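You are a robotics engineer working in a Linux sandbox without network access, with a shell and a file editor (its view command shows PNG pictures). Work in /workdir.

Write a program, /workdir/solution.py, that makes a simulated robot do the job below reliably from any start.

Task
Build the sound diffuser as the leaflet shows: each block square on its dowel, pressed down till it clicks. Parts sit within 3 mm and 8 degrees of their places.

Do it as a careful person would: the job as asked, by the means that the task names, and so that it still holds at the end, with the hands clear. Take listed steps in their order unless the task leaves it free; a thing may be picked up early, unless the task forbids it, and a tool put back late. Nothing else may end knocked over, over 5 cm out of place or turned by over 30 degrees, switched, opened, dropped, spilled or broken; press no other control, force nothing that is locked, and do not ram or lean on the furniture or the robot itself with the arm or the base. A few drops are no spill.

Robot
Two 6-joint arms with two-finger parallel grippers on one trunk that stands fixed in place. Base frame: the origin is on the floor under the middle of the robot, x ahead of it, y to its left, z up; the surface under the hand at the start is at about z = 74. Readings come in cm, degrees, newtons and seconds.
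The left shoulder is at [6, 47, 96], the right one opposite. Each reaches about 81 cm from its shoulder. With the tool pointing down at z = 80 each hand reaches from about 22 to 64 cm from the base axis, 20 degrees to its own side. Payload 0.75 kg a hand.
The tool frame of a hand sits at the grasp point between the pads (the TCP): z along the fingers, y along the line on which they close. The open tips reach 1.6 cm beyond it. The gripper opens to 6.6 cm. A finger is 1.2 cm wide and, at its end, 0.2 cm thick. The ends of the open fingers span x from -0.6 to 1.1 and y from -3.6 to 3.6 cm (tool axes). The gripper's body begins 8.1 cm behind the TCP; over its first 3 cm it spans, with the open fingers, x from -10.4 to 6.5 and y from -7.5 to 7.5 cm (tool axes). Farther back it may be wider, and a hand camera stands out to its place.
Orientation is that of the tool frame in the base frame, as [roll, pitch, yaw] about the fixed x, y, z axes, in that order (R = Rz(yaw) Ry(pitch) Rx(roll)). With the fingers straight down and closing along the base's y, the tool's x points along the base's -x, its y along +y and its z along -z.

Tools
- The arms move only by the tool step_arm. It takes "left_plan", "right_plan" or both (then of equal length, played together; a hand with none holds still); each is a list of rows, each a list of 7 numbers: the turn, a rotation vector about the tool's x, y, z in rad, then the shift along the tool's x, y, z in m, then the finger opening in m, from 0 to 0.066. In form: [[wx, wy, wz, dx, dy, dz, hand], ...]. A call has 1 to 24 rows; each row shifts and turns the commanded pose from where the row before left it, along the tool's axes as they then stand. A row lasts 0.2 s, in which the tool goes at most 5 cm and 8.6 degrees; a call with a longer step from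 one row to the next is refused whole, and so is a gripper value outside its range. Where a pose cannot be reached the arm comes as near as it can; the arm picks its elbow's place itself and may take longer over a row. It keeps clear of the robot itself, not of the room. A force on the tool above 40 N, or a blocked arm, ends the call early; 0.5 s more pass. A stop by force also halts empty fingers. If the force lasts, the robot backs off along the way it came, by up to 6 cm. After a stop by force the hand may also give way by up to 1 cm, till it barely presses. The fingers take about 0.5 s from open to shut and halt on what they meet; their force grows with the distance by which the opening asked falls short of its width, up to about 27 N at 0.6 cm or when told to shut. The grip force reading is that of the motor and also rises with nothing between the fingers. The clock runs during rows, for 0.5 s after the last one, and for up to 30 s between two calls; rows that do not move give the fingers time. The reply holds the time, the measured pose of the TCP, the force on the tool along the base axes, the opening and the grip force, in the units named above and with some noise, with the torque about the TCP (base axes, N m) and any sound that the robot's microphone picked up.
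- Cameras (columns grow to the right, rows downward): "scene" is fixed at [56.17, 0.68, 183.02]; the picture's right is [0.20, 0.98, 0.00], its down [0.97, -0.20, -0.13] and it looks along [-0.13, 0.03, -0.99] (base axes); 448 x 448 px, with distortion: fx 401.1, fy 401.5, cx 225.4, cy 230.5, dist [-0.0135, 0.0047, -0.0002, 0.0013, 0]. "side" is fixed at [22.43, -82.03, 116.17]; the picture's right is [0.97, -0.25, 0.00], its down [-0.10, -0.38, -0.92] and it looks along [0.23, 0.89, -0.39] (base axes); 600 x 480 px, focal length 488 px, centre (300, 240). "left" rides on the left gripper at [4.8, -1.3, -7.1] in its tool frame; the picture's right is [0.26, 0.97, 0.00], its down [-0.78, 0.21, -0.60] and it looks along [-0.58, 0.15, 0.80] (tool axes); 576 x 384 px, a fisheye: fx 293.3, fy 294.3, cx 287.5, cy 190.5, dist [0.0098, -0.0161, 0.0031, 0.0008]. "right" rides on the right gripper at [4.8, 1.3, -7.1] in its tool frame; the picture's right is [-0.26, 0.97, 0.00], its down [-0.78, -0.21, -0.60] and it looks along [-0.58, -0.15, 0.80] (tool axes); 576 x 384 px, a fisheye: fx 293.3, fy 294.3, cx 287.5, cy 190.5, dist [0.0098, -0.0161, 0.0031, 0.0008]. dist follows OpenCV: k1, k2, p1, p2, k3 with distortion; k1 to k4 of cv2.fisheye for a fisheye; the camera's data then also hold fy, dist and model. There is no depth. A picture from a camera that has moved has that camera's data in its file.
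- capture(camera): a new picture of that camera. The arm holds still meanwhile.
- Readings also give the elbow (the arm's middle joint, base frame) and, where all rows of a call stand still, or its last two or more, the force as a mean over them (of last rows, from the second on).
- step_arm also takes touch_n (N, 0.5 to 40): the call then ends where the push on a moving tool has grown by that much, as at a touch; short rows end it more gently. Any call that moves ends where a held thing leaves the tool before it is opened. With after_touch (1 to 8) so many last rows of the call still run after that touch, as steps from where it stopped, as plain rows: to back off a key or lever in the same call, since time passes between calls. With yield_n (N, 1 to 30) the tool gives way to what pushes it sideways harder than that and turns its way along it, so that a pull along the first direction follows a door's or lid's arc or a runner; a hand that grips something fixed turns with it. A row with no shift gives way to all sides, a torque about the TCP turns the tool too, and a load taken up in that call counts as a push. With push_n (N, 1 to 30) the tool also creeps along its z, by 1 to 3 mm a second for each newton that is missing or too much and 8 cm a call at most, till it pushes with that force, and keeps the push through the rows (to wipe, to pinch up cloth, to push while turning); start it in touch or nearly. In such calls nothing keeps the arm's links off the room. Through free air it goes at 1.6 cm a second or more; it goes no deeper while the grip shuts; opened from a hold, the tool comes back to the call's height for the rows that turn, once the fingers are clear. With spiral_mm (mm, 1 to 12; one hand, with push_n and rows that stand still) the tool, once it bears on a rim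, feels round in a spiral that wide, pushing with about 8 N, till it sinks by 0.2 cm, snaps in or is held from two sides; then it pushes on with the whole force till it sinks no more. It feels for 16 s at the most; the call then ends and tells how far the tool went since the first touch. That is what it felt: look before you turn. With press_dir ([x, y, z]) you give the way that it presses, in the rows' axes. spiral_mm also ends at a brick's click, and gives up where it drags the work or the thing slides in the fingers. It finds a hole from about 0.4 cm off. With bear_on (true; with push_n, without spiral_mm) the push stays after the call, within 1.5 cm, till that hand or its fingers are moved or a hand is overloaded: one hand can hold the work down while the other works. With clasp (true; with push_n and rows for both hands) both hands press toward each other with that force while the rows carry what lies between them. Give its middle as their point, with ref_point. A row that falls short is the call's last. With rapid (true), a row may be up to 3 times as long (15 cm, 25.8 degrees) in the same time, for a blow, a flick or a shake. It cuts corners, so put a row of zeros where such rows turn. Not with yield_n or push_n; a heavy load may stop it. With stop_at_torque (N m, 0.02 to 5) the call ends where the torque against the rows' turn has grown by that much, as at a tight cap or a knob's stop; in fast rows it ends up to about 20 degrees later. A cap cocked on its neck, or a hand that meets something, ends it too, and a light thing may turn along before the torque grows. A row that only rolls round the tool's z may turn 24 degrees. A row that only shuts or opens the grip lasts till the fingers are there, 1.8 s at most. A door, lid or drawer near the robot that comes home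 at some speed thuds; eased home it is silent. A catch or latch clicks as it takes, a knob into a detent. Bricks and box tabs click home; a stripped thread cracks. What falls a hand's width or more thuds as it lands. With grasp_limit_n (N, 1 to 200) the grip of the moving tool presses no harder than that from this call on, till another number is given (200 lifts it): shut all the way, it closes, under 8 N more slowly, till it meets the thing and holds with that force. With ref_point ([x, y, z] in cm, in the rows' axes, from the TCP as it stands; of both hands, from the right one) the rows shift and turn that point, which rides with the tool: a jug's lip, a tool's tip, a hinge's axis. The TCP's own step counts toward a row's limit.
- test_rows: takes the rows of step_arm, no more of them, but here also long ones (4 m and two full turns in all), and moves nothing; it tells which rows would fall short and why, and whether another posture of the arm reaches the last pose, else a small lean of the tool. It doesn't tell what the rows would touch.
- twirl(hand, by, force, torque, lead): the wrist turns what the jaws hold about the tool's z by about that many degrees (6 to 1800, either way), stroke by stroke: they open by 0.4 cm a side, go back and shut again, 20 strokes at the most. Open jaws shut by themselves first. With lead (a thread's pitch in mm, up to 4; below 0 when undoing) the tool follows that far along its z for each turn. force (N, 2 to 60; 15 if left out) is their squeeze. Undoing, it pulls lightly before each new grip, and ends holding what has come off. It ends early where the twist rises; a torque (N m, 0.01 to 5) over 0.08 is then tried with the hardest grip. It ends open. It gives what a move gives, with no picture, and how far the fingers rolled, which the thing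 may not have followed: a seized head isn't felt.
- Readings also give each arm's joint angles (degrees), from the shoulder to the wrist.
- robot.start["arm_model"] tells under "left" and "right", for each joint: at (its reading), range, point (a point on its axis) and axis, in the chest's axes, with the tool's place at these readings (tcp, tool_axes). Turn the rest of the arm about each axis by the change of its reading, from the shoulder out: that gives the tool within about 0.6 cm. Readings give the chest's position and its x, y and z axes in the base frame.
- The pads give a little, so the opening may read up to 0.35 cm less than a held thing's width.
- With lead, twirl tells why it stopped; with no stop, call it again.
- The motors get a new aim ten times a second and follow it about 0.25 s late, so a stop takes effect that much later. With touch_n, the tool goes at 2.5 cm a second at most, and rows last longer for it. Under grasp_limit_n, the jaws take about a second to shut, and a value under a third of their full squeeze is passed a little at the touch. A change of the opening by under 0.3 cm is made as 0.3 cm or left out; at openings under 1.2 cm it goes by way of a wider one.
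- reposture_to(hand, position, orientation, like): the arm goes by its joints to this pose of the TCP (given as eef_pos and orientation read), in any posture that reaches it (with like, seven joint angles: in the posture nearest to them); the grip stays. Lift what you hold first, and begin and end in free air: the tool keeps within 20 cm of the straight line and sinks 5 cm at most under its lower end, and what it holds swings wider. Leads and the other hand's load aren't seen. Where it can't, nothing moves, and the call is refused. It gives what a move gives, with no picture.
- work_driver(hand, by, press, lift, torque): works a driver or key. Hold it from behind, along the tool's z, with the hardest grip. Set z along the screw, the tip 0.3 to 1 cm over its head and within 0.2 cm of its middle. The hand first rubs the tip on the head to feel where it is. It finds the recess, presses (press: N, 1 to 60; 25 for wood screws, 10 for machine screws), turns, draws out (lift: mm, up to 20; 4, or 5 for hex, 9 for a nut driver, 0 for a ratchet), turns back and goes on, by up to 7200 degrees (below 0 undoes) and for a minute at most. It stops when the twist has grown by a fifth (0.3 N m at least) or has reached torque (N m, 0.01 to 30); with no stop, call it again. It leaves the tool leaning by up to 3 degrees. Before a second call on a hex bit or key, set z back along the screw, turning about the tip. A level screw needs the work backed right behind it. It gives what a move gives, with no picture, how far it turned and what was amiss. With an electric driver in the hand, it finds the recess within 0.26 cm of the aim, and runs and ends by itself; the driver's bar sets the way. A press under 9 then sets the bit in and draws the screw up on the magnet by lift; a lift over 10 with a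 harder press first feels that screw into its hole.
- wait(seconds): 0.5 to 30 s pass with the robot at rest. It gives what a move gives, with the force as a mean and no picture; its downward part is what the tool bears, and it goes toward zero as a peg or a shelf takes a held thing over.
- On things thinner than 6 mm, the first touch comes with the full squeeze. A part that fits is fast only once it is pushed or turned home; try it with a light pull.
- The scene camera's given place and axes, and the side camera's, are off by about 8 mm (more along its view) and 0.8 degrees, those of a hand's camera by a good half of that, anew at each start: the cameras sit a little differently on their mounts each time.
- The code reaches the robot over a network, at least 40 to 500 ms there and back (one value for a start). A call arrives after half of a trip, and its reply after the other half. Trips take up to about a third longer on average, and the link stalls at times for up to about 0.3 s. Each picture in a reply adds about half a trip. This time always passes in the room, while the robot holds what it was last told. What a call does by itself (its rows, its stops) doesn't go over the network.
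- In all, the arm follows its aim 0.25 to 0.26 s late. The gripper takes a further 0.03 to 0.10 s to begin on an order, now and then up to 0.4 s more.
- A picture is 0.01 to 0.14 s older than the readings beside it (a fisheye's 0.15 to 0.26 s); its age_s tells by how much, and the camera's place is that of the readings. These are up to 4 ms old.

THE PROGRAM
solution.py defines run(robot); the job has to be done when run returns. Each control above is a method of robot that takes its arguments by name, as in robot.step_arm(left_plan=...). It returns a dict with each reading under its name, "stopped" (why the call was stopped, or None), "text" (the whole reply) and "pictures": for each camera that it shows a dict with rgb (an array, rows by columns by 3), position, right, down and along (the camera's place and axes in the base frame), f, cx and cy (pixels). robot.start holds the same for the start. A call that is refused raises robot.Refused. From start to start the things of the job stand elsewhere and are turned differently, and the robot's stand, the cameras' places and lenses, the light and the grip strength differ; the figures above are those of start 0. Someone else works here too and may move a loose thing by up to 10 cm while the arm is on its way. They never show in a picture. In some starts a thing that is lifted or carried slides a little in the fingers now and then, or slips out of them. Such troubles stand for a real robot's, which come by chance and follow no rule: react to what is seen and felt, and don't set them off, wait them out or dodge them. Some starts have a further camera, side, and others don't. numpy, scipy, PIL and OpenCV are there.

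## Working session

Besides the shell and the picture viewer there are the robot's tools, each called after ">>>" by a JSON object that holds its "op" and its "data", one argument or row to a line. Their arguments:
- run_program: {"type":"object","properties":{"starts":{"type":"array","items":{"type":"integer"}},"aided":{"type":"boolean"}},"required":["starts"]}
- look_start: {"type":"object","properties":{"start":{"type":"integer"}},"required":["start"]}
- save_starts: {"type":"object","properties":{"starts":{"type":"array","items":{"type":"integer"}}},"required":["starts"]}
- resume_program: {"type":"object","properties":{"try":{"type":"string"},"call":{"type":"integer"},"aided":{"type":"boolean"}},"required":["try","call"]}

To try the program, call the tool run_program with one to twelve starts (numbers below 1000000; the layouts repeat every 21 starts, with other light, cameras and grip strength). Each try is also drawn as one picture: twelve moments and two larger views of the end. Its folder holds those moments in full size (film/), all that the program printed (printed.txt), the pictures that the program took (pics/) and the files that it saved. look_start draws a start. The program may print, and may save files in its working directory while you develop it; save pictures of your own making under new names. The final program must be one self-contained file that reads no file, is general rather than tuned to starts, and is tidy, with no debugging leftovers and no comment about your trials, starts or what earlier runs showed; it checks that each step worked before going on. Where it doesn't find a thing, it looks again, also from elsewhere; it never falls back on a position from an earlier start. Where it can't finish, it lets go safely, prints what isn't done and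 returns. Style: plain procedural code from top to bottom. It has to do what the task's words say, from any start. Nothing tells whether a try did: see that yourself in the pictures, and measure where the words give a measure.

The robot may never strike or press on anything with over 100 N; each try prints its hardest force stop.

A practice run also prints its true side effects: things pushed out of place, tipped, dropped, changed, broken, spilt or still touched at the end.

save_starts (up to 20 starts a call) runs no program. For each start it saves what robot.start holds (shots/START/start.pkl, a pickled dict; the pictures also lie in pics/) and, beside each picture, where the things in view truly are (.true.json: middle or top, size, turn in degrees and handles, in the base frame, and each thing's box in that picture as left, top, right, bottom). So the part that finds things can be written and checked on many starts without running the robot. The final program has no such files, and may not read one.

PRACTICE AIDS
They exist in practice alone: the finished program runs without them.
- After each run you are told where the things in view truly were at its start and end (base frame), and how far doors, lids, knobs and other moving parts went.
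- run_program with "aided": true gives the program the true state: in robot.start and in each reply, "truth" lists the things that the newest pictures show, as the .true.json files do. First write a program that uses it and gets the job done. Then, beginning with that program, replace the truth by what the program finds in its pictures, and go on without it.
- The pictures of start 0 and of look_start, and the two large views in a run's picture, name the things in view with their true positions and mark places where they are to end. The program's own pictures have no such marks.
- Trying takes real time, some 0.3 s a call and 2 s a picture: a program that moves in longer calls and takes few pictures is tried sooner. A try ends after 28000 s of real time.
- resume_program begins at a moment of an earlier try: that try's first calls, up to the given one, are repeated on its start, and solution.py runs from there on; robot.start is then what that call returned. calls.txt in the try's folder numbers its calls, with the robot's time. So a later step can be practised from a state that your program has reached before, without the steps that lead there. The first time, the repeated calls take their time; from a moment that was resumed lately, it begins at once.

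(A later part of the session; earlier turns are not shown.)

```bash
cd /workdir && cat src/a_geom.py src/b_kin.py src/c_model.py
```

```text
import numpy as np
import cv2
from scipy.linalg import block_diag
from scipy.spatial.transform import Rotation

# ---------------------------------------------------------------- geometry (cm, radians)

EX, EY, EZ = np.eye(3)
RAD = np.pi / 180


def rot(w):
    return cv2.Rodrigues(np.asarray(w, float))[0]


def rotvec(R):
    return Rotation.from_matrix(R).as_rotvec()


def frame(R=None, p=(0, 0, 0)):
    T = np.eye(4)
    if R is not None:
        T[:3, :3] = R
    T[:3, 3] = p
    return T


def inv(T):
    return frame(T[:3, :3].T, -T[:3, :3].T @ T[:3, 3])


def apply(T, P):
    return np.asarray(P) @ T[:3, :3].T + T[:3, 3]


def shifted(T, d):
    return frame(T[:3, :3], T[:3, 3] + d)


def nudged(T, d):
    """T shifted by d[:3] and turned by d[3:] about its own origin, both along the outer axes."""
    return frame(rot(d[3:]) @ T[:3, :3], T[:3, 3] + d[:3])


def gap(A, B):
    """The nudge that takes A to B."""
    return np.r_[B[:3, 3] - A[:3, 3], rotvec(B[:3, :3] @ A[:3, :3].T)]


def unit(v):
    return v / (np.linalg.norm(v, axis=-1, keepdims=True) + 1e-12)


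def wrap(a, period=2 * np.pi):
    return (a + period / 2) % period - period / 2


def camera_pose(pic):
    R = np.array([pic["right"], pic["down"], pic["along"]], float).T
    u, _, v = np.linalg.svd(R)
    return frame(u @ v, pic["position"])


def project(pic, P):
    """Pixels of points that are given in the camera's frame."""
    x, y, z = P[..., 0], P[..., 1], P[..., 2]
    k = pic.get("dist", np.zeros(5))
    if pic.get("model") == "fisheye":
        r = np.hypot(x, y) + 1e-12
        t = np.arctan2(r, z)
        t2 = np.minimum(t * t, 2.5)
        s = t * (1 + t2 * (k[0] + t2 * (k[1] + t2 * (k[2] + t2 * k[3])))) / r
        u, v = x * s, y * s
    else:
        z = np.maximum(z, 1e-3)
        x, y = x / z, y / z
        r2 = np.minimum(x * x + y * y, 2.0)
        s = 1 + r2 * (k[0] + r2 * (k[1] + r2 * k[4]))
        u = x * s + 2 * k[2] * x * y + k[3] * (r2 + 2 * x * x)
        v = y * s + 2 * k[3] * x * y + k[2] * (r2 + 2 * y * y)
    return np.stack([pic["f"] * u + pic["cx"], pic.get("fy", pic["f"]) * v + pic["cy"]], -1)


def rays(pic, uv):
    """Unit rays in the camera's frame through these pixels."""
    c = np.array([pic["cx"], pic["cy"]])
    f = np.array([pic["f"], pic.get("fy", pic["f"])])
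    m = (uv - c) / f
    for _ in range(5):
        if pic.get("model") == "fisheye":
            t = np.linalg.norm(m, axis=-1, keepdims=True) + 1e-12
            d = np.concatenate([m / t * np.sin(t), np.cos(t)], -1)
        else:
            d = unit(np.concatenate([m, np.ones_like(m[..., :1])], -1))
        m = m + (uv - project(pic, d)) / f
    return d


# ---------------------------------------------------------------- arm kinematics

HANDS = ("left", "right")


def rz(a):
    c, s, o = np.cos(a), np.sin(a), np.zeros_like(a)
    return np.stack([c, -s, o, s, c, o, o, o, o + 1], -1).reshape(np.shape(a) + (3, 3))


def ry(a):
    c, s, o = np.cos(a), np.sin(a), np.zeros_like(a)
    return np.stack([c, o, s, o, o + 1, o, -s, o, c], -1).reshape(np.shape(a) + (3, 3))


def frames(R, p):
    T = np.zeros(np.broadcast_shapes(np.shape(R)[:-2], np.shape(p)[:-1]) + (4, 4))
    T[..., :3, :3], T[..., :3, 3], T[..., 3, 3] = R, p, 1
    return T


def learn_arm(start, hand):
    m = start["arm_model"][hand]
    p = np.array(m["point"], float)
    upper = p[3] - p[1]
    moving = [0, 1, 3, 4, 5, 6]
    return {
        "name": hand,
        "sign": np.sign(m["axis"][0][2]),
        "shoulder": p[1] + start["chest position"],
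        "upper": np.linalg.norm(upper),
        "crook": np.arctan2(np.hypot(*upper[:2]), upper[2]) - m["at"][1] * RAD,
        "fore": np.linalg.norm(p[5] - p[3]),
        "hand": np.linalg.norm(np.array(m["tcp"]) - p[5]),
        "range": np.array(m["range"], float)[moving] * RAD,
    }


def links(arm, q):
    """Elbow, wrist and tool frame for joint angles q (any number of sets)."""
    q = np.asarray(q, float)
    s = arm["sign"]
    base = rz(s * q[..., 0])
    elbow = arm["shoulder"] + arm["upper"] * (base @ ry(q[..., 1] + arm["crook"]))[..., 2]
    fore = base @ ry(q[..., 1] + q[..., 2])
    wrist = elbow + arm["fore"] * fore[..., 2]
    R = fore @ rz(s * q[..., 3]) @ ry(q[..., 4]) @ rz(s * q[..., 5])
    return elbow, wrist, frames(R, wrist + arm["hand"] * R[..., 2])


def forward(arm, q):
    return links(arm, q)[2]


def inverse(arm, T):
    """Joint angles for tool frames T (elbow up, wrist bent down); the arm is straight where T is too far."""
    s, a, b = arm["sign"], arm["upper"], arm["fore"]
    w = T[..., :3, 3] - arm["hand"] * T[..., :3, 2] - arm["shoulder"]
    d = np.linalg.norm(w, axis=-1)
    dd = np.clip(d, 5, a + b - 0.01)
    aim = np.arctan2(np.hypot(w[..., 0], w[..., 1]), w[..., 2])
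    up = aim - np.arccos((a * a + dd * dd - b * b) / (2 * a * dd))
    fore = aim + np.arccos((b * b + dd * dd - a * a) / (2 * b * dd))
    swing = np.arctan2(w[..., 1], w[..., 0])
    M = np.swapaxes(rz(swing) @ ry(fore), -1, -2) @ T[..., :3, :3]
    q = np.stack([s * swing, up - arm["crook"], fore - up + arm["crook"],
                  s * np.arctan2(M[..., 1, 2], M[..., 0, 2]),
                  np.arccos(np.clip(M[..., 2, 2], -1, 1)),
                  s * np.arctan2(M[..., 2, 1], -M[..., 2, 0])], -1)
    return q


def read_pose(reply, hand):
    R = Rotation.from_euler("xyz", reply[hand + "_orientation"], degrees=True).as_matrix()
    return frame(R, reply[hand + "_eef_pos"])


def pointing(p, heading=0.0, tilt=0.0, roll=0.0):
    """Tool frame at p whose fingers lean from straight down toward the heading; the camera trails them."""
    return frames(rz(np.asarray(heading, float)) @ ry(np.pi - np.asarray(tilt, float))
                  @ rz(np.asarray(roll, float)), p)


def jacobian(arm, q):
    T = forward(arm, q)
    return np.array([gap(T, U) for U in forward(arm, q + 1e-5 * np.eye(6))]).T / 1e-5


# The readings miss the true pose by: joint offsets, sag, play, a shift of the arm's base, one of the tool
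# and a rest that holds only near one posture. These are their spreads.
FLAWS = np.r_[np.r_[np.full(6, 2.5), 1, 0.3, 0.4, 2, 2, 2, np.full(6, 0.2)] * RAD,
              0.3, 0.3, 0.6, np.full(3, 0.3 * RAD), np.repeat([0.15, 0.5 * RAD, 0.08, 0.25 * RAD], 3)]


def joint_error(arm, q, flaws):
    elbow, wrist, T = links(arm, q + 1e-5 * np.r_[np.zeros((1, 6)), np.eye(6)])
    energy = 0.08 * elbow[:, 2] + 0.07 * wrist[:, 2] + 0.08 * (T[:, 2, 3] - 10 * T[:, 2, 2] - T[:, 2, 0])
    return flaws[:6] + flaws[6:12] * (energy[1:] - energy[0]) / 1e-5 + flaws[12:18] * arm["sense"]


def mounts(arm, flaws):
    base = nudged(frame(None, arm["shoulder"]), flaws[18:24]) @ frame(None, -arm["shoulder"])
    return base, nudged(np.eye(4), flaws[24:30] + flaws[30:])


def true_pose(arm, q=None, flaws=None):
    """Where the tool truly is at these readings of the joints."""
    q, flaws = arm["q"] if q is None else q, arm["flaws"] if flaws is None else flaws
    base, tool = mounts(arm, flaws)
    return base @ forward(arm, q + joint_error(arm, q, flaws)) @ tool


def joints_for(arm, T, near=None):
    """The readings at which the tool truly is at T; for many T, the error is taken near one posture."""
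    base, tool = mounts(arm, arm["flaws"])
    q = inverse(arm, inv(base) @ T @ inv(tool))
    return q - joint_error(arm, q - arm["flaws"][:6] if near is None else near, arm["flaws"])


def room(arm, q):
    """How far (degrees) a posture is from the joints' ends, a straight elbow and a straight wrist."""
    ends = np.minimum(q - arm["range"][:, 0], arm["range"][:, 1] - q).min(-1) - 2 * RAD
    elbow = q[..., 2] + min(0, arm["flaws"][2]) - arm["crook"] - 14 * RAD
    wrist = q[..., 4] + min(0, arm["flaws"][4]) - 14 * RAD
    return np.minimum(ends, np.minimum(elbow, wrist)) / RAD


# ---------------------------------------------------------------- the things of the job

SIDE = 4.0
LENGTH = {"cream": 2.5, "orange": 5.0, "teal": 7.5, "brown": 10.0}
BOARD_SIDE, BOARD_THICK, PITCH = 19.0, 1.2, 4.2
DOWEL_RADIUS, DOWEL_HEIGHT = 0.38, 1.3
TABLE = 74.0

# The leaflet's view from above, hangers at the top; its steps go from the lowest blocks to the tallest.
PLAN = (("teal", "cream", "brown", "orange"),
        ("orange", "brown", None, "teal"),
        ("brown", "orange", "teal", "cream"),
        ("cream", "teal", "cream", "orange"))
CELLS = [(r, c) for r in range(4) for c in range(4) if PLAN[r][c]]

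# The leaflet leans on its stand; its seven figures: across, up, half width, half height.
LEAFLET_HALF, LEAFLET_LEAN = np.array([0.1, 21.2, 15.1]), 30 * RAD
FIGURES = ((15.3, 18.8, 3.8, 3.3), (5.2, 18.8, 3.8, 3.3), (-4.9, 18.8, 3.8, 3.3), (-15.1, 18.4, 3.6, 3.3),
           (15.2, 5.3, 3.6, 3.3), (2.5, 6.7, 4.8, 4.5), (-12.6, 5.8, 4.6, 4.5))

QUARTERS = frames(rz(np.arange(4) * np.pi / 2), np.zeros(3))
RIDGES = np.array([(i, i + d) for d in (1, 2, 4) for i in range(8) if not i & d])

# One finger as two convex pieces: tool x, distance outward from its pad, tool z.
FINGER = (np.array([[0.85, 0, 1.6], [-0.05, 0, 1.6], [0.85, 0.25, 1.6], [2.1, 0.55, -3.3], [2.1, 2.4, -3.3],
                    [-1.5, 0.5, -5.3], [-1.5, 2.5, -5.3], [2.1, 2.6, -5.3]]),
          np.array([[2.1, 0.55, -3.3], [2.1, 2.6, -3.3], [3.0, 0.65, -4.0], [3.0, 2.7, -4.0], [3.2, 0.7, -4.9],
                    [3.2, 2.8, -4.9], [2.4, 0.7, -7.0], [2.4, 3.5, -7.0], [-1.5, 0.5, -5.3], [-1.7, 0.5, -7.5],
                    [-1.7, 3.5, -7.5]]))
KNUCKLE = np.array([[-2.1, 0.6, -3.2], [-2.1, 2.5, -3.2], [-2.3, 0.6, -5.0], [-2.3, 2.7, -5.0]])
TIP, PAD = np.array([0.85, 0.05, 1.6]), np.array([0.35, 0, 0.8])

# Points on the rest of the hand: rail, camera, the bracket opposite it, and wrist.
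HAND = np.array([[x, y, z] for x in (-2.6, 2.6) for y in np.linspace(-7.6, 7.6, 7) for z in (-8, -11.2)]
                + [[x, y, z] for x, z in ((3.6, -7.2), (5.6, -6.4), (6.7, -7.8), (6.7, -11), (-5, -8.3), (-7.6, -8.6),
                                          (-10.3, -9.5), (-11.2, -11.8), (-9, -13.5)) for y in (-2.8, 0, 2.8)]
                + [[4.6 * np.cos(a), 4.6 * np.sin(a), z] for a in np.arange(8) * np.pi / 4 for z in (-14, -18, -22)])


def make_block(kind, T):
    """A block's frame sits at its middle, with z from its hole to its top."""
    return {"kind": kind, "T": T, "half": np.array([SIDE, SIDE, LENGTH[kind]]) / 2, "level": True}


def make_board(T):
    """The board's frame sits at the middle of its plate, with x toward the hangers."""
    return {"kind": "board", "T": T, "half": np.array([BOARD_SIDE, BOARD_SIDE, BOARD_THICK]) / 2, "level": True}


def dowel_foot(cell):
    return np.array([(1.5 - cell[0]) * PITCH, (1.5 - cell[1]) * PITCH, BOARD_THICK / 2])


def seat_pose(board, cell, yaw=0.0):
    """Where a block's frame belongs when the block is home on this cell's dowel."""
    return board["T"] @ frame(rz(yaw), dowel_foot(cell) + EZ * LENGTH[PLAN[cell[0]][cell[1]]] / 2)


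def resting(kind, posture):
    """A block's frame over the origin when it stands, lies or stands on its head."""
    height = SIDE / 2 if posture == "lies" else LENGTH[kind] / 2
    return frame(ry({"stands": 0.0, "lies": np.pi / 2, "inverted": np.pi}[posture]), EZ * (TABLE + height))


def on_leaflet(across, up):
    return frame(ry(LEAFLET_LEAN), EZ * TABLE) @ frame(None, [0, across, up])


def corners(body):
    return apply(body["T"], CORNERS * body["half"])


def outline(body):
    """Points along all edges of a box."""
    ends, share = corners(body)[RIDGES], np.linspace(0, 1, 5)[:, None, None]
    return (ends[:, 0] * share + ends[:, 1] * (1 - share)).reshape(-1, 3)


def collides(body, others):
    """Whether a box reaches well into the table or into other boxes."""
    P = apply(body["T"], (np.indices((5, 5, 5)).reshape(3, -1).T / 2 - 1) * (body["half"] - 0.45))
    return P[:, 2].min() < TABLE - 0.2 or any((abs(apply(inv(b["T"]), P)) < b["half"]).all(1).any() for b in others)


def named_like(T, old):
    """Of the eight frames that describe a block at T, the one nearest to the old one."""
    return max(np.r_[T @ QUARTERS, T @ frame(ry(np.pi)) @ QUARTERS], key=lambda U: (U * old)[:3, :3].sum())


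def hand_points(opening):
    tip, rest = FINGER
    finger = np.r_[tip, rest[2:], KNUCKLE, tip[[0, 1, 2, 2]] * 0.75 + tip[[3, 5, 4, 6]] * 0.25,
                   tip[[0, 1, 2, 2]] * 0.45 + tip[[3, 5, 4, 6]] * 0.55]
    return np.r_[on_finger(finger, 1, opening), on_finger(finger, -1, opening), HAND]


def on_finger(points, side, opening):
    return (points + [0, opening / 2, 0]) * [1, side, 1]


def cast(origin, dirs, bodies):
    """Distance along each ray to the first body or the table, and that body's index (-1: none)."""
    with np.errstate(divide="ignore", invalid="ignore"):
        best = np.where(dirs[:, 2] < -1e-3, (TABLE - origin[2]) / dirs[:, 2], 1e4) + 0.3
        index = np.full(len(dirs), -1)
        for i, b in enumerate(bodies):
            R = b["T"][:3, :3]
            o, d = (origin - b["T"][:3, 3]) @ R, dirs @ R
            t1, t2 = (-b["half"] - o) / d, (b["half"] - o) / d
            near, far = np.minimum(t1, t2).max(1), np.maximum(t1, t2).min(1)
            hit = (near < far) & (near > 0) & (near < best)
            best[hit], index[hit] = near[hit], i
    return np.where(index < 0, best - 0.3, best), index
```

```bash
cd /workdir && cat src/d_vision.py src/e_motion.py
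```

```text
# ---------------------------------------------------------------- pictures: colours

KINDS = ("other", "board", "cream", "orange", "teal", "brown")

# Lightness, redness and blueness (logarithms, against the table's grey) in light, glare and shade:
# kind, share, mean, spread.
COLOURS = (
    ("other", 1.0, (0.0, 0.0, 0.0), (0.15, 0.025, 0.03)),
    ("other", 0.6, (-0.35, 0.0, 0.01), (0.25, 0.025, 0.035)),
    ("other", 0.4, (0.08, -0.15, -0.08), (0.12, 0.035, 0.03)),
    ("other", 0.2, (-0.3, -0.15, -0.06), (0.2, 0.04, 0.04)),
    ("other", 0.5, (-1.1, 0.0, 0.07), (0.5, 0.05, 0.06)),
    ("other", 0.2, (0.45, 0.0, -0.06), (0.15, 0.018, 0.022)),
    ("other", 0.05, (-0.2, 0.0, -0.1), (0.8, 0.4, 0.4)),
    ("board", 1.0, (0.17, 0.17, -0.28), (0.18, 0.03, 0.06)),
    ("board", 0.3, (0.2, 0.11, -0.26), (0.08, 0.04, 0.04)),
    ("board", 0.25, (-0.2, 0.125, -0.14), (0.25, 0.02, 0.045)),
    ("board", 0.3, (-0.5, 0.22, -0.29), (0.3, 0.04, 0.09)),
    ("cream", 0.7, (0.44, 0.03, -0.18), (0.12, 0.035, 0.035)),
    ("cream", 0.4, (0.36, -0.08, -0.07), (0.08, 0.04, 0.08)),
    ("cream", 0.4, (-0.3, 0.09, -0.19), (0.3, 0.03, 0.035)),
    ("orange", 1.0, (-0.11, 0.48, -0.42), (0.2, 0.07, 0.1)),
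    ("orange", 0.4, (0.03, 0.36, -0.34), (0.12, 0.05, 0.07)),
    ("orange", 0.2, (-0.5, 0.44, -0.23), (0.35, 0.045, 0.06)),
    ("orange", 0.7, (-0.9, 0.56, -0.49), (0.3, 0.07, 0.13)),
    ("teal", 1.0, (0.06, -0.55, 0.02), (0.22, 0.12, 0.035)),
    ("teal", 0.7, (-0.7, -0.55, 0.04), (0.3, 0.13, 0.04)),
    ("brown", 1.0, (-0.5, 0.22, -0.02), (0.2, 0.05, 0.04)),
    ("brown", 0.7, (-1.25, 0.26, -0.03), (0.28, 0.055, 0.05)),
)


def tones(rgb):
    v = np.log(rgb.astype(np.float32) + 6)
    return np.stack([v[..., 1], v[..., 0] - v[..., 1], v[..., 2] - v[..., 1]], -1)


def table_tone(pic, cam):
    """The grey of the table top: the commonest dull colour where the table must be."""
    h, w = pic["rgb"].shape[:2]
    uv = np.stack(np.meshgrid(np.arange(2, w, 4), np.arange(2, h, 4)), -1).reshape(-1, 2)
    d = rays(pic, uv.astype(float)) @ cam[:3, :3].T
    P = cam[:3, 3] + d * ((TABLE - cam[2, 3]) / np.minimum(d[:, 2:], -1e-3))
    c = tones(cv2.blur(pic["rgb"], (3, 3)))[uv[:, 1], uv[:, 0]]
    dull = (c[:, 0] > 4.2) & (abs(c[:, 1] - 0.06) < 0.14) & (abs(c[:, 2] + 0.1) < 0.2)
    inside = dull & (abs(P[:, 0] - 44) < 17) & (abs(P[:, 1] - 12) < 36)
    c = c[inside] if inside.sum() > 50 else c[dull]
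    some = c[::max(1, len(c) // 300)]
    close = (np.abs(some[:, None] - c[None]) < (0.25, 0.025, 0.03)).all(-1)
    return np.median(c[close[close.sum(1).argmax()]], 0)


def classify(rgb, grey):
    """For each pixel, how likely it shows each of KINDS; where red is overexposed, it may be redder than it looks."""
    t, clipped = tones(rgb) - np.float32(grey), rgb[..., 0] > 246
    t[..., 2] -= 0.08 * t[..., 0]
    p = np.full(t.shape[:2] + (len(KINDS),), 1e-6, np.float32)
    for kind, share, mean, width in COLOURS:
        z = (t - np.float32(mean)) / np.float32(width)
        z[clipped, 1] = np.maximum(z[clipped, 1] + 0.7, 0)
        weight = np.where(clipped, width[1] / 0.05, 1).astype(np.float32) * np.float32(share / np.prod(width))
        p[..., KINDS.index(kind)] += weight / (1 + np.einsum("ijk,ijk->ij", z, z) / 8) ** 5.5
    return p / p.sum(-1, keepdims=True)


def finger_mask(pic, mount, opening):
    mask = np.zeros(pic["rgb"].shape[:2], np.uint8)
    share = np.linspace(0, 1, 5)[:, None, None, None]
    for side in (-1, 1):
        for piece in FINGER:
            P = on_finger(piece, side, opening)
            P = (P[:, None] * share + P[None] * (1 - share)).reshape(-1, 3)
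            cv2.fillConvexPoly(mask, cv2.convexHull(np.int32(project(pic, apply(inv(mount), P)).round())), 1)
    v, u = np.indices(mask.shape)
    mask[np.hypot(u - pic["cx"], v - pic["cy"]) > 1.04 * pic["f"]] = 1
    return cv2.dilate(mask, np.ones((5, 5), np.uint8))


def make_view(pic, rig, mount, grey, opening=None):
    """A picture with the pose of what carries the camera (rig) and the camera's place on it (mount)."""
    h, w = pic["rgb"].shape[:2]
    step = 2 if opening is None else 3
    mask = np.zeros((h, w), np.uint8) if opening is None else finger_mask(pic, mount, opening)
    soft = np.sqrt(cv2.GaussianBlur(pic["rgb"].astype(np.float32), (0, 0), 0.6) + 4)
    return {"pic": pic, "rig": rig, "mount": mount, "mask": mask, "soft": soft,
            "kinds": classify(cv2.GaussianBlur(pic["rgb"].astype(np.float32), (0, 0), 0.7), grey),
            "light": np.log(soft[..., 1] ** 2 + 2) - grey[0], "step": step,
            "grid": np.stack(np.meshgrid(np.arange(0.0, w, step), np.arange(0.0, h, step)), -1)}


def eye_of(view):
    return (view["rig"] @ view["mount"])[:3, 3]


def hide(view, P, margin):
    """Mask what the hull of these points covers."""
    hull = cv2.convexHull(np.int32(pixels(view, P).clip(-3000, 3000).round()))
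    cv2.fillConvexPoly(view["mask"], hull, 1)
    cv2.polylines(view["mask"], [hull], True, 1, 2 * margin + 1)


def pixels(view, P):
    return project(view["pic"], apply(inv(view["rig"] @ view["mount"]), P))


def in_sight(view, uv, margin=2):
    h, w = view["mask"].shape
    ok = (uv[..., 0] >= margin) & (uv[..., 0] < w - 1 - margin) & (uv[..., 1] >= margin) & (uv[..., 1] < h - 1 - margin)
    u, v = np.clip(uv[..., 0] + 0.5, 0, w - 1).astype(int), np.clip(uv[..., 1] + 0.5, 0, h - 1).astype(int)
    return ok & (view["mask"][v, u] == 0)


def sample(image, uv):
    flat = uv.reshape(-1, 2).astype(np.float32)
    n = len(flat)
    grid = np.zeros((n // 512 + 1, 512, 2), np.float32)
    grid.reshape(-1, 2)[:n] = flat
    layers = image.reshape(image.shape[:2] + (-1,))
    out = [cv2.remap(np.ascontiguousarray(layers[..., i:i + 3]), grid, None, cv2.INTER_LINEAR,
                     borderMode=cv2.BORDER_REPLICATE).reshape(grid.shape[0] * 512, -1)[:n]
           for i in range(0, layers.shape[2], 3)]
    return np.concatenate(out, 1).reshape(uv.shape[:-1] + image.shape[2:])


def trace(view, uv, bodies):
    """What the model shows at these pixels: the points hit and their bodies."""
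    cam = view["rig"] @ view["mount"]
    d = rays(view["pic"], uv) @ cam[:3, :3].T
    t, index = cast(cam[:3, 3], d, bodies)
    return cam[:3, 3] + d * t[:, None], index


def kind_numbers(bodies):
    return np.array([KINDS.index(b["kind"]) if b["kind"] in KINDS else 0 for b in bodies] + [0])


# ---------------------------------------------------------------- pictures: fitting the model's edges

def box_edges(view, body, spacing):
    """Points along a box's edges that face the camera: place, direction, outward direction, whether outline."""
    eye = apply(inv(body["T"]), eye_of(view))
    half, out = body["half"], []
    for a in range(3):
        i, j = (a + 1) % 3, (a + 2) % 3
        for si in (-1, 1):
            for sj in (-1, 1):
                lean = np.array([si * eye[i] - half[i], sj * eye[j] - half[j]])
                if lean.max() <= 0:
                    continue
                mid = np.zeros(3)
                mid[i], mid[j] = si * half[i], sj * half[j]
                scale = view["pic"]["f"] / np.linalg.norm(eye - mid)
                thin = lean / np.linalg.norm(eye - mid) * 2 * half[[j, i]] * scale
                if thin.min() > 0 and thin.min() < 3:
                    continue
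                length = 2 * half[a] * scale * np.sqrt(1 - unit(eye - mid)[a] ** 2)
                n = int(np.clip(length / spacing, 2, 40))
                P = mid + np.outer((np.arange(n) + 0.5) / n * 1.8 - 0.9, np.eye(3)[a] * half[a])
                outward = np.sign(mid)
                out.append(np.c_[P, np.tile(np.r_[np.eye(3)[a], outward, lean.min() <= 0], (n, 1))])
    return np.concatenate(out) if out else np.zeros((0, 10))


def dowel_edges(view, board):
    eye = apply(inv(board["T"]), eye_of(view))
    out = []
    for cell in CELLS:
        foot = dowel_foot(cell)
        if view["pic"]["f"] * DOWEL_RADIUS / np.linalg.norm(eye - foot) < 2.5:
            continue
        toward = np.arctan2(*(eye - foot)[1::-1])
        for a in toward + np.arange(8) * np.pi / 4:
            n = np.array([np.cos(a), np.sin(a), 0])
            out.append(np.r_[foot + DOWEL_RADIUS * n + DOWEL_HEIGHT * EZ, np.cross(EZ, n), n, 2])
        if np.hypot(*(eye - foot)[:2]) > 0.45 * eye[2]:
            for a in (toward - np.pi / 2, toward + np.pi / 2):
                n = np.array([np.cos(a), np.sin(a), 0])
                out += [np.r_[foot + DOWEL_RADIUS * n + z * DOWEL_HEIGHT * EZ, EZ, n, 3] for z in (0.35, 0.7)]
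    return np.array(out).reshape(-1, 10)


def visible_edges(view, bodies, chosen, spacing):
    """The chosen bodies' edge points that nothing hides, with the kinds expected on their two sides."""
    cam = view["rig"] @ view["mount"]
    local, owner = [np.zeros((0, 10))], []
    for i in chosen:
        e = box_edges(view, bodies[i], spacing)
        if bodies[i]["kind"] == "board":
            e = np.r_[e, dowel_edges(view, bodies[i])]
        local.append(e)
        owner += [i] * len(e)
    local, owner = np.concatenate(local), np.array(owner, int)
    T = np.array([b["T"] for b in bodies])[owner]
    P = np.einsum("nij,nj->ni", T[:, :3, :3], local[:, :3]) + T[:, :3, 3]
    uv = pixels(view, P)
    keep = in_sight(view, uv, 3) & ((P - cam[:3, 3]) @ cam[:3, 2] > 1)
    local, owner, T, P, uv = local[keep], owner[keep], T[keep], P[keep], uv[keep]
    along = unit(pixels(view, P + 0.01 * np.einsum("nij,nj->ni", T[:, :3, :3], local[:, 3:6])) - uv)
    normal = along[:, ::-1] * [1, -1]
    outward = pixels(view, P + 0.01 * np.einsum("nij,nj->ni", T[:, :3, :3], local[:, 6:9])) - uv
    normal *= np.where((outward * normal).sum(1) < 0, -1, 1)[:, None]
    distance = np.linalg.norm(P - cam[:3, 3], axis=1)
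    keep = np.ones(len(P), bool)
    behind = []
    for step in (-2.5, 0.0, 2.5):
        Q, index = trace(view, uv + step * normal, bodies)
        nearer = np.linalg.norm(Q - cam[:3, 3], axis=1) < distance - 0.25
        keep &= ~(nearer & (index != owner) & (index >= 0)) & in_sight(view, uv + step * normal)
        behind.append(index)
    kinds = kind_numbers(bodies)
    edges = {"local": local[:, :3], "type": local[:, 9], "owner": owner, "uv": uv, "normal": normal,
             "inside": kinds[owner], "outside": kinds[behind[2]], "clear": (behind[2] < 0) | (behind[2] == owner)}
    return {k: v[keep] for k, v in edges.items()}


def edge_strengths(view, edges, reach):
    """How much each place along an edge point's normal looks like that edge."""
    steps = np.arange(-reach - 3, reach + 4)
    line = edges["uv"][:, None] + steps[None, :, None] * edges["normal"][:, None]
    side = edges["normal"][:, None, ::-1] * [1, -1] * np.where(edges["type"] < 2, 1.3, 0.5)[:, None, None]
    colour = sample(view["soft"], np.stack([line - side, line, line + side])).mean(0)
    change = colour[:, 4:-2] - colour[:, 2:-4]
    light = change.mean(-1)
    strength = np.sqrt(light ** 2 + 6 * ((change - light[..., None]) ** 2).mean(-1))
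    kinds = sample(view["kinds"], line)
    board, cream = kinds[..., 1].copy(), kinds[..., 2].copy()
    kinds[..., 1] += cream * np.where(edges["outside"] == 2, 0.4, 0.8)[:, None]
    kinds[..., 2] += board * np.where(edges["outside"] == 1, 0.55, 0.8)[:, None]
    own = np.take_along_axis(kinds, edges["inside"][:, None, None], 2)[..., 0]
    inner, outer = np.maximum(own[:, :-6], own[:, 1:-5]), np.minimum(own[:, 6:], own[:, 5:-1])
    outline = ((edges["type"] == 1) & (edges["outside"] != edges["inside"]))[:, None]
    likely = np.where(outline, (0.1 + inner) * (1.1 - outer), (0.1 + inner) * (0.1 + np.maximum(own[:, 6:], own[:, 5:-1])))
    likely = np.where((edges["type"] == 3)[:, None] & (light < 0), 0, likely)
    seen = in_sight(view, line)
    return strength, likely * (seen[:, :-6] & seen[:, 3:-3] & seen[:, 6:])


def find_edges(view, edges, reach):
    """The offset of the best picture edge along each normal, and a weight for it."""
    strength, likely = edge_strengths(view, edges, reach + 1)
    peak = (strength[:, 1:-1] >= strength[:, :-2]) & (strength[:, 1:-1] > strength[:, 2:])
    steps = np.arange(-reach, reach + 1)
    quality = peak * likely[:, 1:-1] * strength[:, 1:-1] ** 2 / (strength[:, 1:-1] ** 2 + 0.5 ** 2)
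    k = (quality * np.sqrt(strength[:, 1:-1]) * np.exp(-(steps / reach) ** 2)).argmax(1)
    n = np.arange(len(k))
    a, b, c = strength[n, k], strength[n, k + 1], strength[n, k + 2]
    return steps[k] + np.clip(0.5 * (a - c) / np.minimum(a - 2 * b + c, -1e-6), -0.5, 0.5), np.minimum(quality[n, k], 1)


def spread(shift, turn):
    """Covariance of a pose from its spreads (cm and degrees; one number or three each)."""
    return np.diag(np.r_[np.ones(3) * shift, np.ones(3) * turn * RAD] ** 2 + 1e-10)


def fit(view, bodies, free, prior, reaches=(10, 7, 5, 3, 2, 2), start=None):
    """Move the rig and the free bodies (their indices) till the model's edges lie on the picture's.

    The prior is the covariance of their nudges. Returns the picture's pull on the nudges, its information
    matrix, and for each body how many edge points were in sight and how many were found."""
    rig0, poses0 = view["rig"], [bodies[i]["T"] for i in free]
    y, pull, told, tally = np.zeros(len(prior)), np.zeros(len(prior)), np.zeros(prior.shape), np.zeros((len(bodies), 2))
    if start is not None:
        y[:6] = gap(rig0, start)
    slot = np.zeros(len(bodies), int)
    slot[free] = np.arange(len(free))

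    def settle():
        view["rig"] = nudged(rig0, y[:6])
        for k, i in enumerate(free):
            bodies[i]["T"] = nudged(poses0[k], y[6 + 6 * k:12 + 6 * k])

    settle()
    for reach in reaches:
        edges = visible_edges(view, bodies, free, 6)
        owner, normal = edges["owner"], edges["normal"]
        if len(owner) == 0:
            break
        offset, weight = find_edges(view, edges, reach)
        goal = edges["uv"] + offset[:, None] * normal
        weight *= np.where(edges["type"] == 0, 0.5, 1.0)
        for _ in range(3):
            T = np.array([b["T"] for b in bodies])[owner]
            P = np.einsum("nij,nj->ni", T[:, :3, :3], edges["local"]) + T[:, :3, 3]
            uv = pixels(view, P + 1e-3 * np.r_[np.zeros((1, 3)), np.eye(3)][:, None])
            miss, g = ((goal - uv[0]) * normal).sum(1), ((uv[1:] - uv[0]) * normal).sum(2).T / 1e-3
            J = np.zeros((len(P), len(free) + 1, 6))
            J[:, 0] = -np.c_[g, np.cross(P - view["rig"][:3, 3], g)]
            J[np.arange(len(P)), slot[owner] + 1] = np.c_[g, np.cross(P - T[:, :3, 3], g)]
            J = J.reshape(len(P), -1)
            w = weight / (1 + (miss / (0.3 * reach)) ** 2) / max(1.1, reach / 3) ** 2
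            told = J.T @ (J * w[:, None])
            pull = np.linalg.solve(np.eye(len(y)) + told @ prior, J.T @ (w * miss) + told @ y)
            y = prior @ pull
            settle()
        good = (abs(miss) < 1.2) & (weight > 0.1)
        tally = np.stack([np.bincount(owner, None, len(bodies)), np.bincount(owner, good, len(bodies))], 1)
        view["edges"] = (uv[0], goal, good)  #dbg
    return pull, told, tally


def rough_rig(view, bodies, cov, rounds=5):
    """The rig's pose at which the model's colours best cover the picture's, by a shrinking random search."""
    rng = np.random.default_rng(0)
    h, w = view["mask"].shape
    step = 8 if view["pic"].get("model") == "fisheye" else 4
    uv = np.stack(np.meshgrid(np.arange(2, w, step), np.arange(2, h, step)), -1).reshape(-1, 2).astype(float)
    rig0, best = view["rig"], np.zeros(6)
    cov = cov + 1e-10 * np.eye(6)
    root, info = np.linalg.cholesky(cov), np.linalg.inv(cov)
    gain = np.log((view["kinds"] + 0.1) / (view["kinds"][..., :1] + 0.1)) * (1 - view["mask"][..., None].astype(np.float32))
    for k in range(rounds):
        P, index = trace(dict(view, rig=nudged(rig0, best)), uv, bodies)
        kind = kind_numbers(bodies)[index]
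        P, kind = P[kind > 0], kind[kind > 0]
        if len(P) < 5:
            break
        share = np.where(kind == 1, 0.4, 1.0)
        smooth = cv2.blur(gain, (1 + 2 * max(0, 4 - k),) * 2)
        tries = best + np.r_[np.zeros((1, 6)), rng.normal(size=(120, 6)) @ root.T * 0.55 ** k]
        cams = np.array([inv(nudged(rig0, d) @ view["mount"]) for d in tries])
        at = project(view["pic"], P @ cams[:, :3, :3].transpose(0, 2, 1) + cams[:, None, :3, 3]).round().astype(int)
        value = smooth[at[..., 1].clip(0, h - 1), at[..., 0].clip(0, w - 1), kind] @ share
        best = tries[np.argmax(value - 2 * np.einsum("ni,ij,nj->n", tries, info, tries))]
    return nudged(rig0, best)


def find_mount(pics, mount, opening):
    """The hand camera's true place, from where the two fingertips show in pictures of different ground."""
    light = cv2.GaussianBlur(np.max([p["rgb"].max(-1) for p in pics], 0).astype(np.float32), (0, 0), 0.7)
    light = cv2.resize(light, None, fx=4, fy=4, interpolation=cv2.INTER_LINEAR)
    pic, A, b = pics[0], [np.eye(3) * 0.03], [mount[:3, 3] * 0.03]
    for side in (-1, 1):
        tip = on_finger(TIP, side, opening)
        uv = project(pic, apply(inv(mount), tip))
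        ahead = unit(project(pic, apply(inv(mount), tip + [0.2, -0.15 * side, 1])) - uv)
        corner = np.maximum(np.int32((uv - 70) * 4), 0)
        patch = light[corner[1]:corner[1] + 560, corner[0]:corner[0] + 560]
        low, high = np.percentile(patch, (4, 70))
        dark = cv2.morphologyEx(np.uint8(patch < low + min(0.4 * (high - low), 45)), cv2.MORPH_OPEN, np.ones((5, 5)))
        _, label, stats, _ = cv2.connectedComponentsWithStats(dark)
        if len(stats) < 2:
            return mount
        v, u = np.nonzero(label == 1 + stats[1:, cv2.CC_STAT_AREA].argmax())
        found = (np.c_[u, v] + corner + 0.5) / 4 - 0.5
        found = found[np.argsort(found @ ahead)[-6:]].mean(0) + 1.5 * ahead
        DBG.setdefault('tips', []).append(found)  #dbg
        d = mount[:3, :3] @ rays(pic, found)
        A.append(np.eye(3) - np.outer(d, d))
        b.append(A[-1] @ tip)
    place = np.linalg.lstsq(np.concatenate(A), np.concatenate(b), rcond=None)[0]
    return frame(mount[:3, :3], place) if np.linalg.norm(place - mount[:3, 3]) < 3 else mount


# ---------------------------------------------------------------- moving an arm

STIFFNESS = np.array([100, 255, 400, 60, 120, 50.0])
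FRICTION = np.array([0.18, 1.22, 0.41, 0.18, 0.22, 0.30]) * RAD
DROOP = np.array([0.05, 0.60, -0.20, 0.0, 0.20, 0.05]) * RAD
WIDE_OPEN = 6.6


class Setback(Exception):
    """A step did not work out; the job goes on from a new look at things."""


def take_arm(robot, hand):
    arm = learn_arm(robot.start, hand)
    T = read_pose(robot.start, hand)
    arm.update(robot=robot, aim=T, q=inverse(arm, T), sense=np.zeros(6), flaws=np.zeros(len(FLAWS)),
               friction=FRICTION, droop=DROOP, opening=WIDE_OPEN, width=WIDE_OPEN, force=np.zeros(3),
               held=None, clicks=0, way=0.0, in_step=True,
               nominal_mount=inv(T) @ camera_pose(robot.start["pictures"][hand]))
    arm["mount"] = arm["nominal_mount"]
    return arm


def note_pose(arm, T):
    q = inverse(arm, T)
    arm["sense"] = np.clip(arm["sense"] + (q - arm["q"]) / (0.3 * RAD), -1, 1)
    arm["way"] += np.abs(q - arm["q"]).max()
    arm["q"] = q


def note_reply(arm, reply):
    hand = arm["name"]
    note_pose(arm, read_pose(reply, hand))
    arm["width"], arm["force"] = reply[hand + "_opening"], np.array(reply[hand + "_contact_force"])
    heard = [line for line in reply["text"].split("\n") if line.startswith("heard")]
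    arm["clicks"] += any("snap" in line or "click" in line for line in heard)
    DBG['clock'] = reply['clock']  #dbg
    if heard: say('      %s' % heard)  #dbg


def send(arm, poses, **options):
    """Command these tool poses, a row each or more where they lie too far apart."""
    rows = []
    for goal in poses:
        first, way = arm["aim"], gap(arm["aim"], goal)
        n = int(max(np.linalg.norm(way[:3]) / 4.8, np.linalg.norm(way[3:]) / (8.3 * RAD))) + 1
        for k in range(1, n + 1):
            pose = nudged(first, way * k / n)
            step = inv(arm["aim"]) @ pose
            rows.append(np.r_[rotvec(step[:3, :3]), step[:3, 3] / 100, min(arm["opening"] / 100, 0.066)].tolist())
            arm["aim"] = pose
    for k in range(0, len(rows), 24):
        reply = arm["robot"].step_arm(**{arm["name"] + "_plan": rows[k:k + 24]}, **options)
        note_reply(arm, reply)
        if reply["stopped"] or "out of reach" in reply["text"]:
            say('      STOP', [x for x in reply['text'].split('\n') if not x.startswith(('left_', 'right_', 'chest'))])  #dbg
            arm["aim"], arm["in_step"] = read_pose(reply, arm["name"]), False
            if not options:
                raise Setback("the %s arm was stopped" % arm["name"])


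def follow(arm, path, rest=0, learn=True):
    """Take the joints along a path, each aimed past its friction on the side to which it goes."""
    path = np.array(path)
    side = np.clip(np.diff(np.r_[[arm["q"]], path], axis=0) / (0.01 * RAD), -1, 1)
    side *= np.clip(np.abs(path - arm["q"]).max(0) / (0.05 * RAD), 0, 1)
    moved = np.abs(path[-1] - (path[-3] if len(path) > 2 else arm["q"])) > 0.1 * RAD
    aims = list(forward(arm, path - arm["droop"] + arm["friction"] * side))
    send(arm, aims + aims[-1:] * rest)
    dump(what='follow', hand=arm['name'], goal=path[-1], q=arm['q'], side=side[-1], moved=moved, droop=arm['droop'], friction=arm['friction'], learn=learn, n=len(path))  #dbg
    if learn:
        miss = np.clip(arm["q"] - path[-1], -0.8 * RAD, 0.8 * RAD) * moved
        arm["droop"] = DROOP + np.clip(arm["droop"] + 0.45 * miss - DROOP, -1.5 * RAD, 1.5 * RAD)
        arm["friction"] = np.clip(arm["friction"] - 0.08 * miss * side[-1], 0.5 * FRICTION, 1.6 * FRICTION)


def paced(arm, corners, pace):
    """Rows along straight lines through these postures, slower at the two ends."""
    corners = np.array(corners)
    share = np.linspace(0, len(corners) - 1, 40 * (len(corners) - 1) + 1)
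    dense = np.stack([np.interp(share, np.arange(len(corners)), c) for c in corners.T], 1)
    T = forward(arm, dense)
    shift = np.linalg.norm(np.diff(T[:, :3, 3], axis=0), axis=1)
    turn = np.linalg.norm(np.diff(T[:, :3, :3], axis=0), axis=(1, 2)) / np.sqrt(2)
    cost = np.max([shift / pace, turn / (7.5 * RAD), np.abs(np.diff(dense, axis=0)).max(1) / (9 * RAD)], 0)
    cost = np.r_[0, np.cumsum(cost + 1e-9)]
    n = int(cost[-1] + 0.6) + 2
    speed = np.minimum(1, np.minimum((np.arange(n) + 1) * 0.5, (n - np.arange(n)) ** 2 * 0.2))
    return np.stack([np.interp(np.cumsum(speed) / speed.sum() * cost[-1], cost, c) for c in dense.T], 1)


def line(arm, A, B, spacing=1.0):
    """Postures along the straight way from the true pose A to B, without the first."""
    way = gap(A, B)
    n = int(max(np.linalg.norm(way[:3]) / spacing, np.linalg.norm(way[3:]) / (4 * RAD))) + 1
    return np.array([joints_for(arm, nudged(A, way * k / n)) for k in range(1, n + 1)])


def glide(arm, T, pace=1.0, rest=0, learn=True):
    path = line(arm, true_pose(arm), T, pace)
    if room(arm, path).min() < -4:
        raise Setback("a pose is out of the %s arm's reach" % arm["name"])
    if pace > 0.7:
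        before = path[-2] if len(path) > 1 else arm["q"]
        path = np.r_[path[:-1], [0.3 * before + 0.7 * path[-1]], path[-1:]]
    follow(arm, path, rest, learn)


def set_fingers(arm, opening):
    arm["opening"] = opening
    send(arm, [arm["aim"]])


def bear_down(arm, newtons):
    """From where the tool bears on something, aim the soft joints so that it presses straight down."""
    lever = -jacobian(arm, arm["q"])[2] / 100
    aim = arm["q"] - arm["droop"] + newtons * lever / STIFFNESS + arm["friction"] * np.clip(lever * 20, -1, 1)
    now = inverse(arm, arm["aim"])
    send(arm, forward(arm, np.array([(now + aim) / 2, aim, aim])))


def ease_off(arm):
    send(arm, [forward(arm, arm["q"] - arm["droop"])] * 2)


def get_in_step(arm):
    """After a stop, give the robot a whole pose again, so that the rows start from a known one."""
    T = forward(arm, arm["q"] - arm["droop"])
    angles = Rotation.from_matrix(T[:3, :3]).as_euler("xyz", degrees=True)
    try:
        reply = arm["robot"].reposture_to(hand=arm["name"], position=T[:3, 3].tolist(), orientation=angles.tolist(),
                                          like=np.insert(arm["q"] / RAD, 2, 0).tolist())
    except arm["robot"].Refused:
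        return
    note_reply(arm, reply)
    arm["aim"], arm["in_step"] = read_pose(reply, arm["name"]) if reply["stopped"] else T, not reply["stopped"]
```

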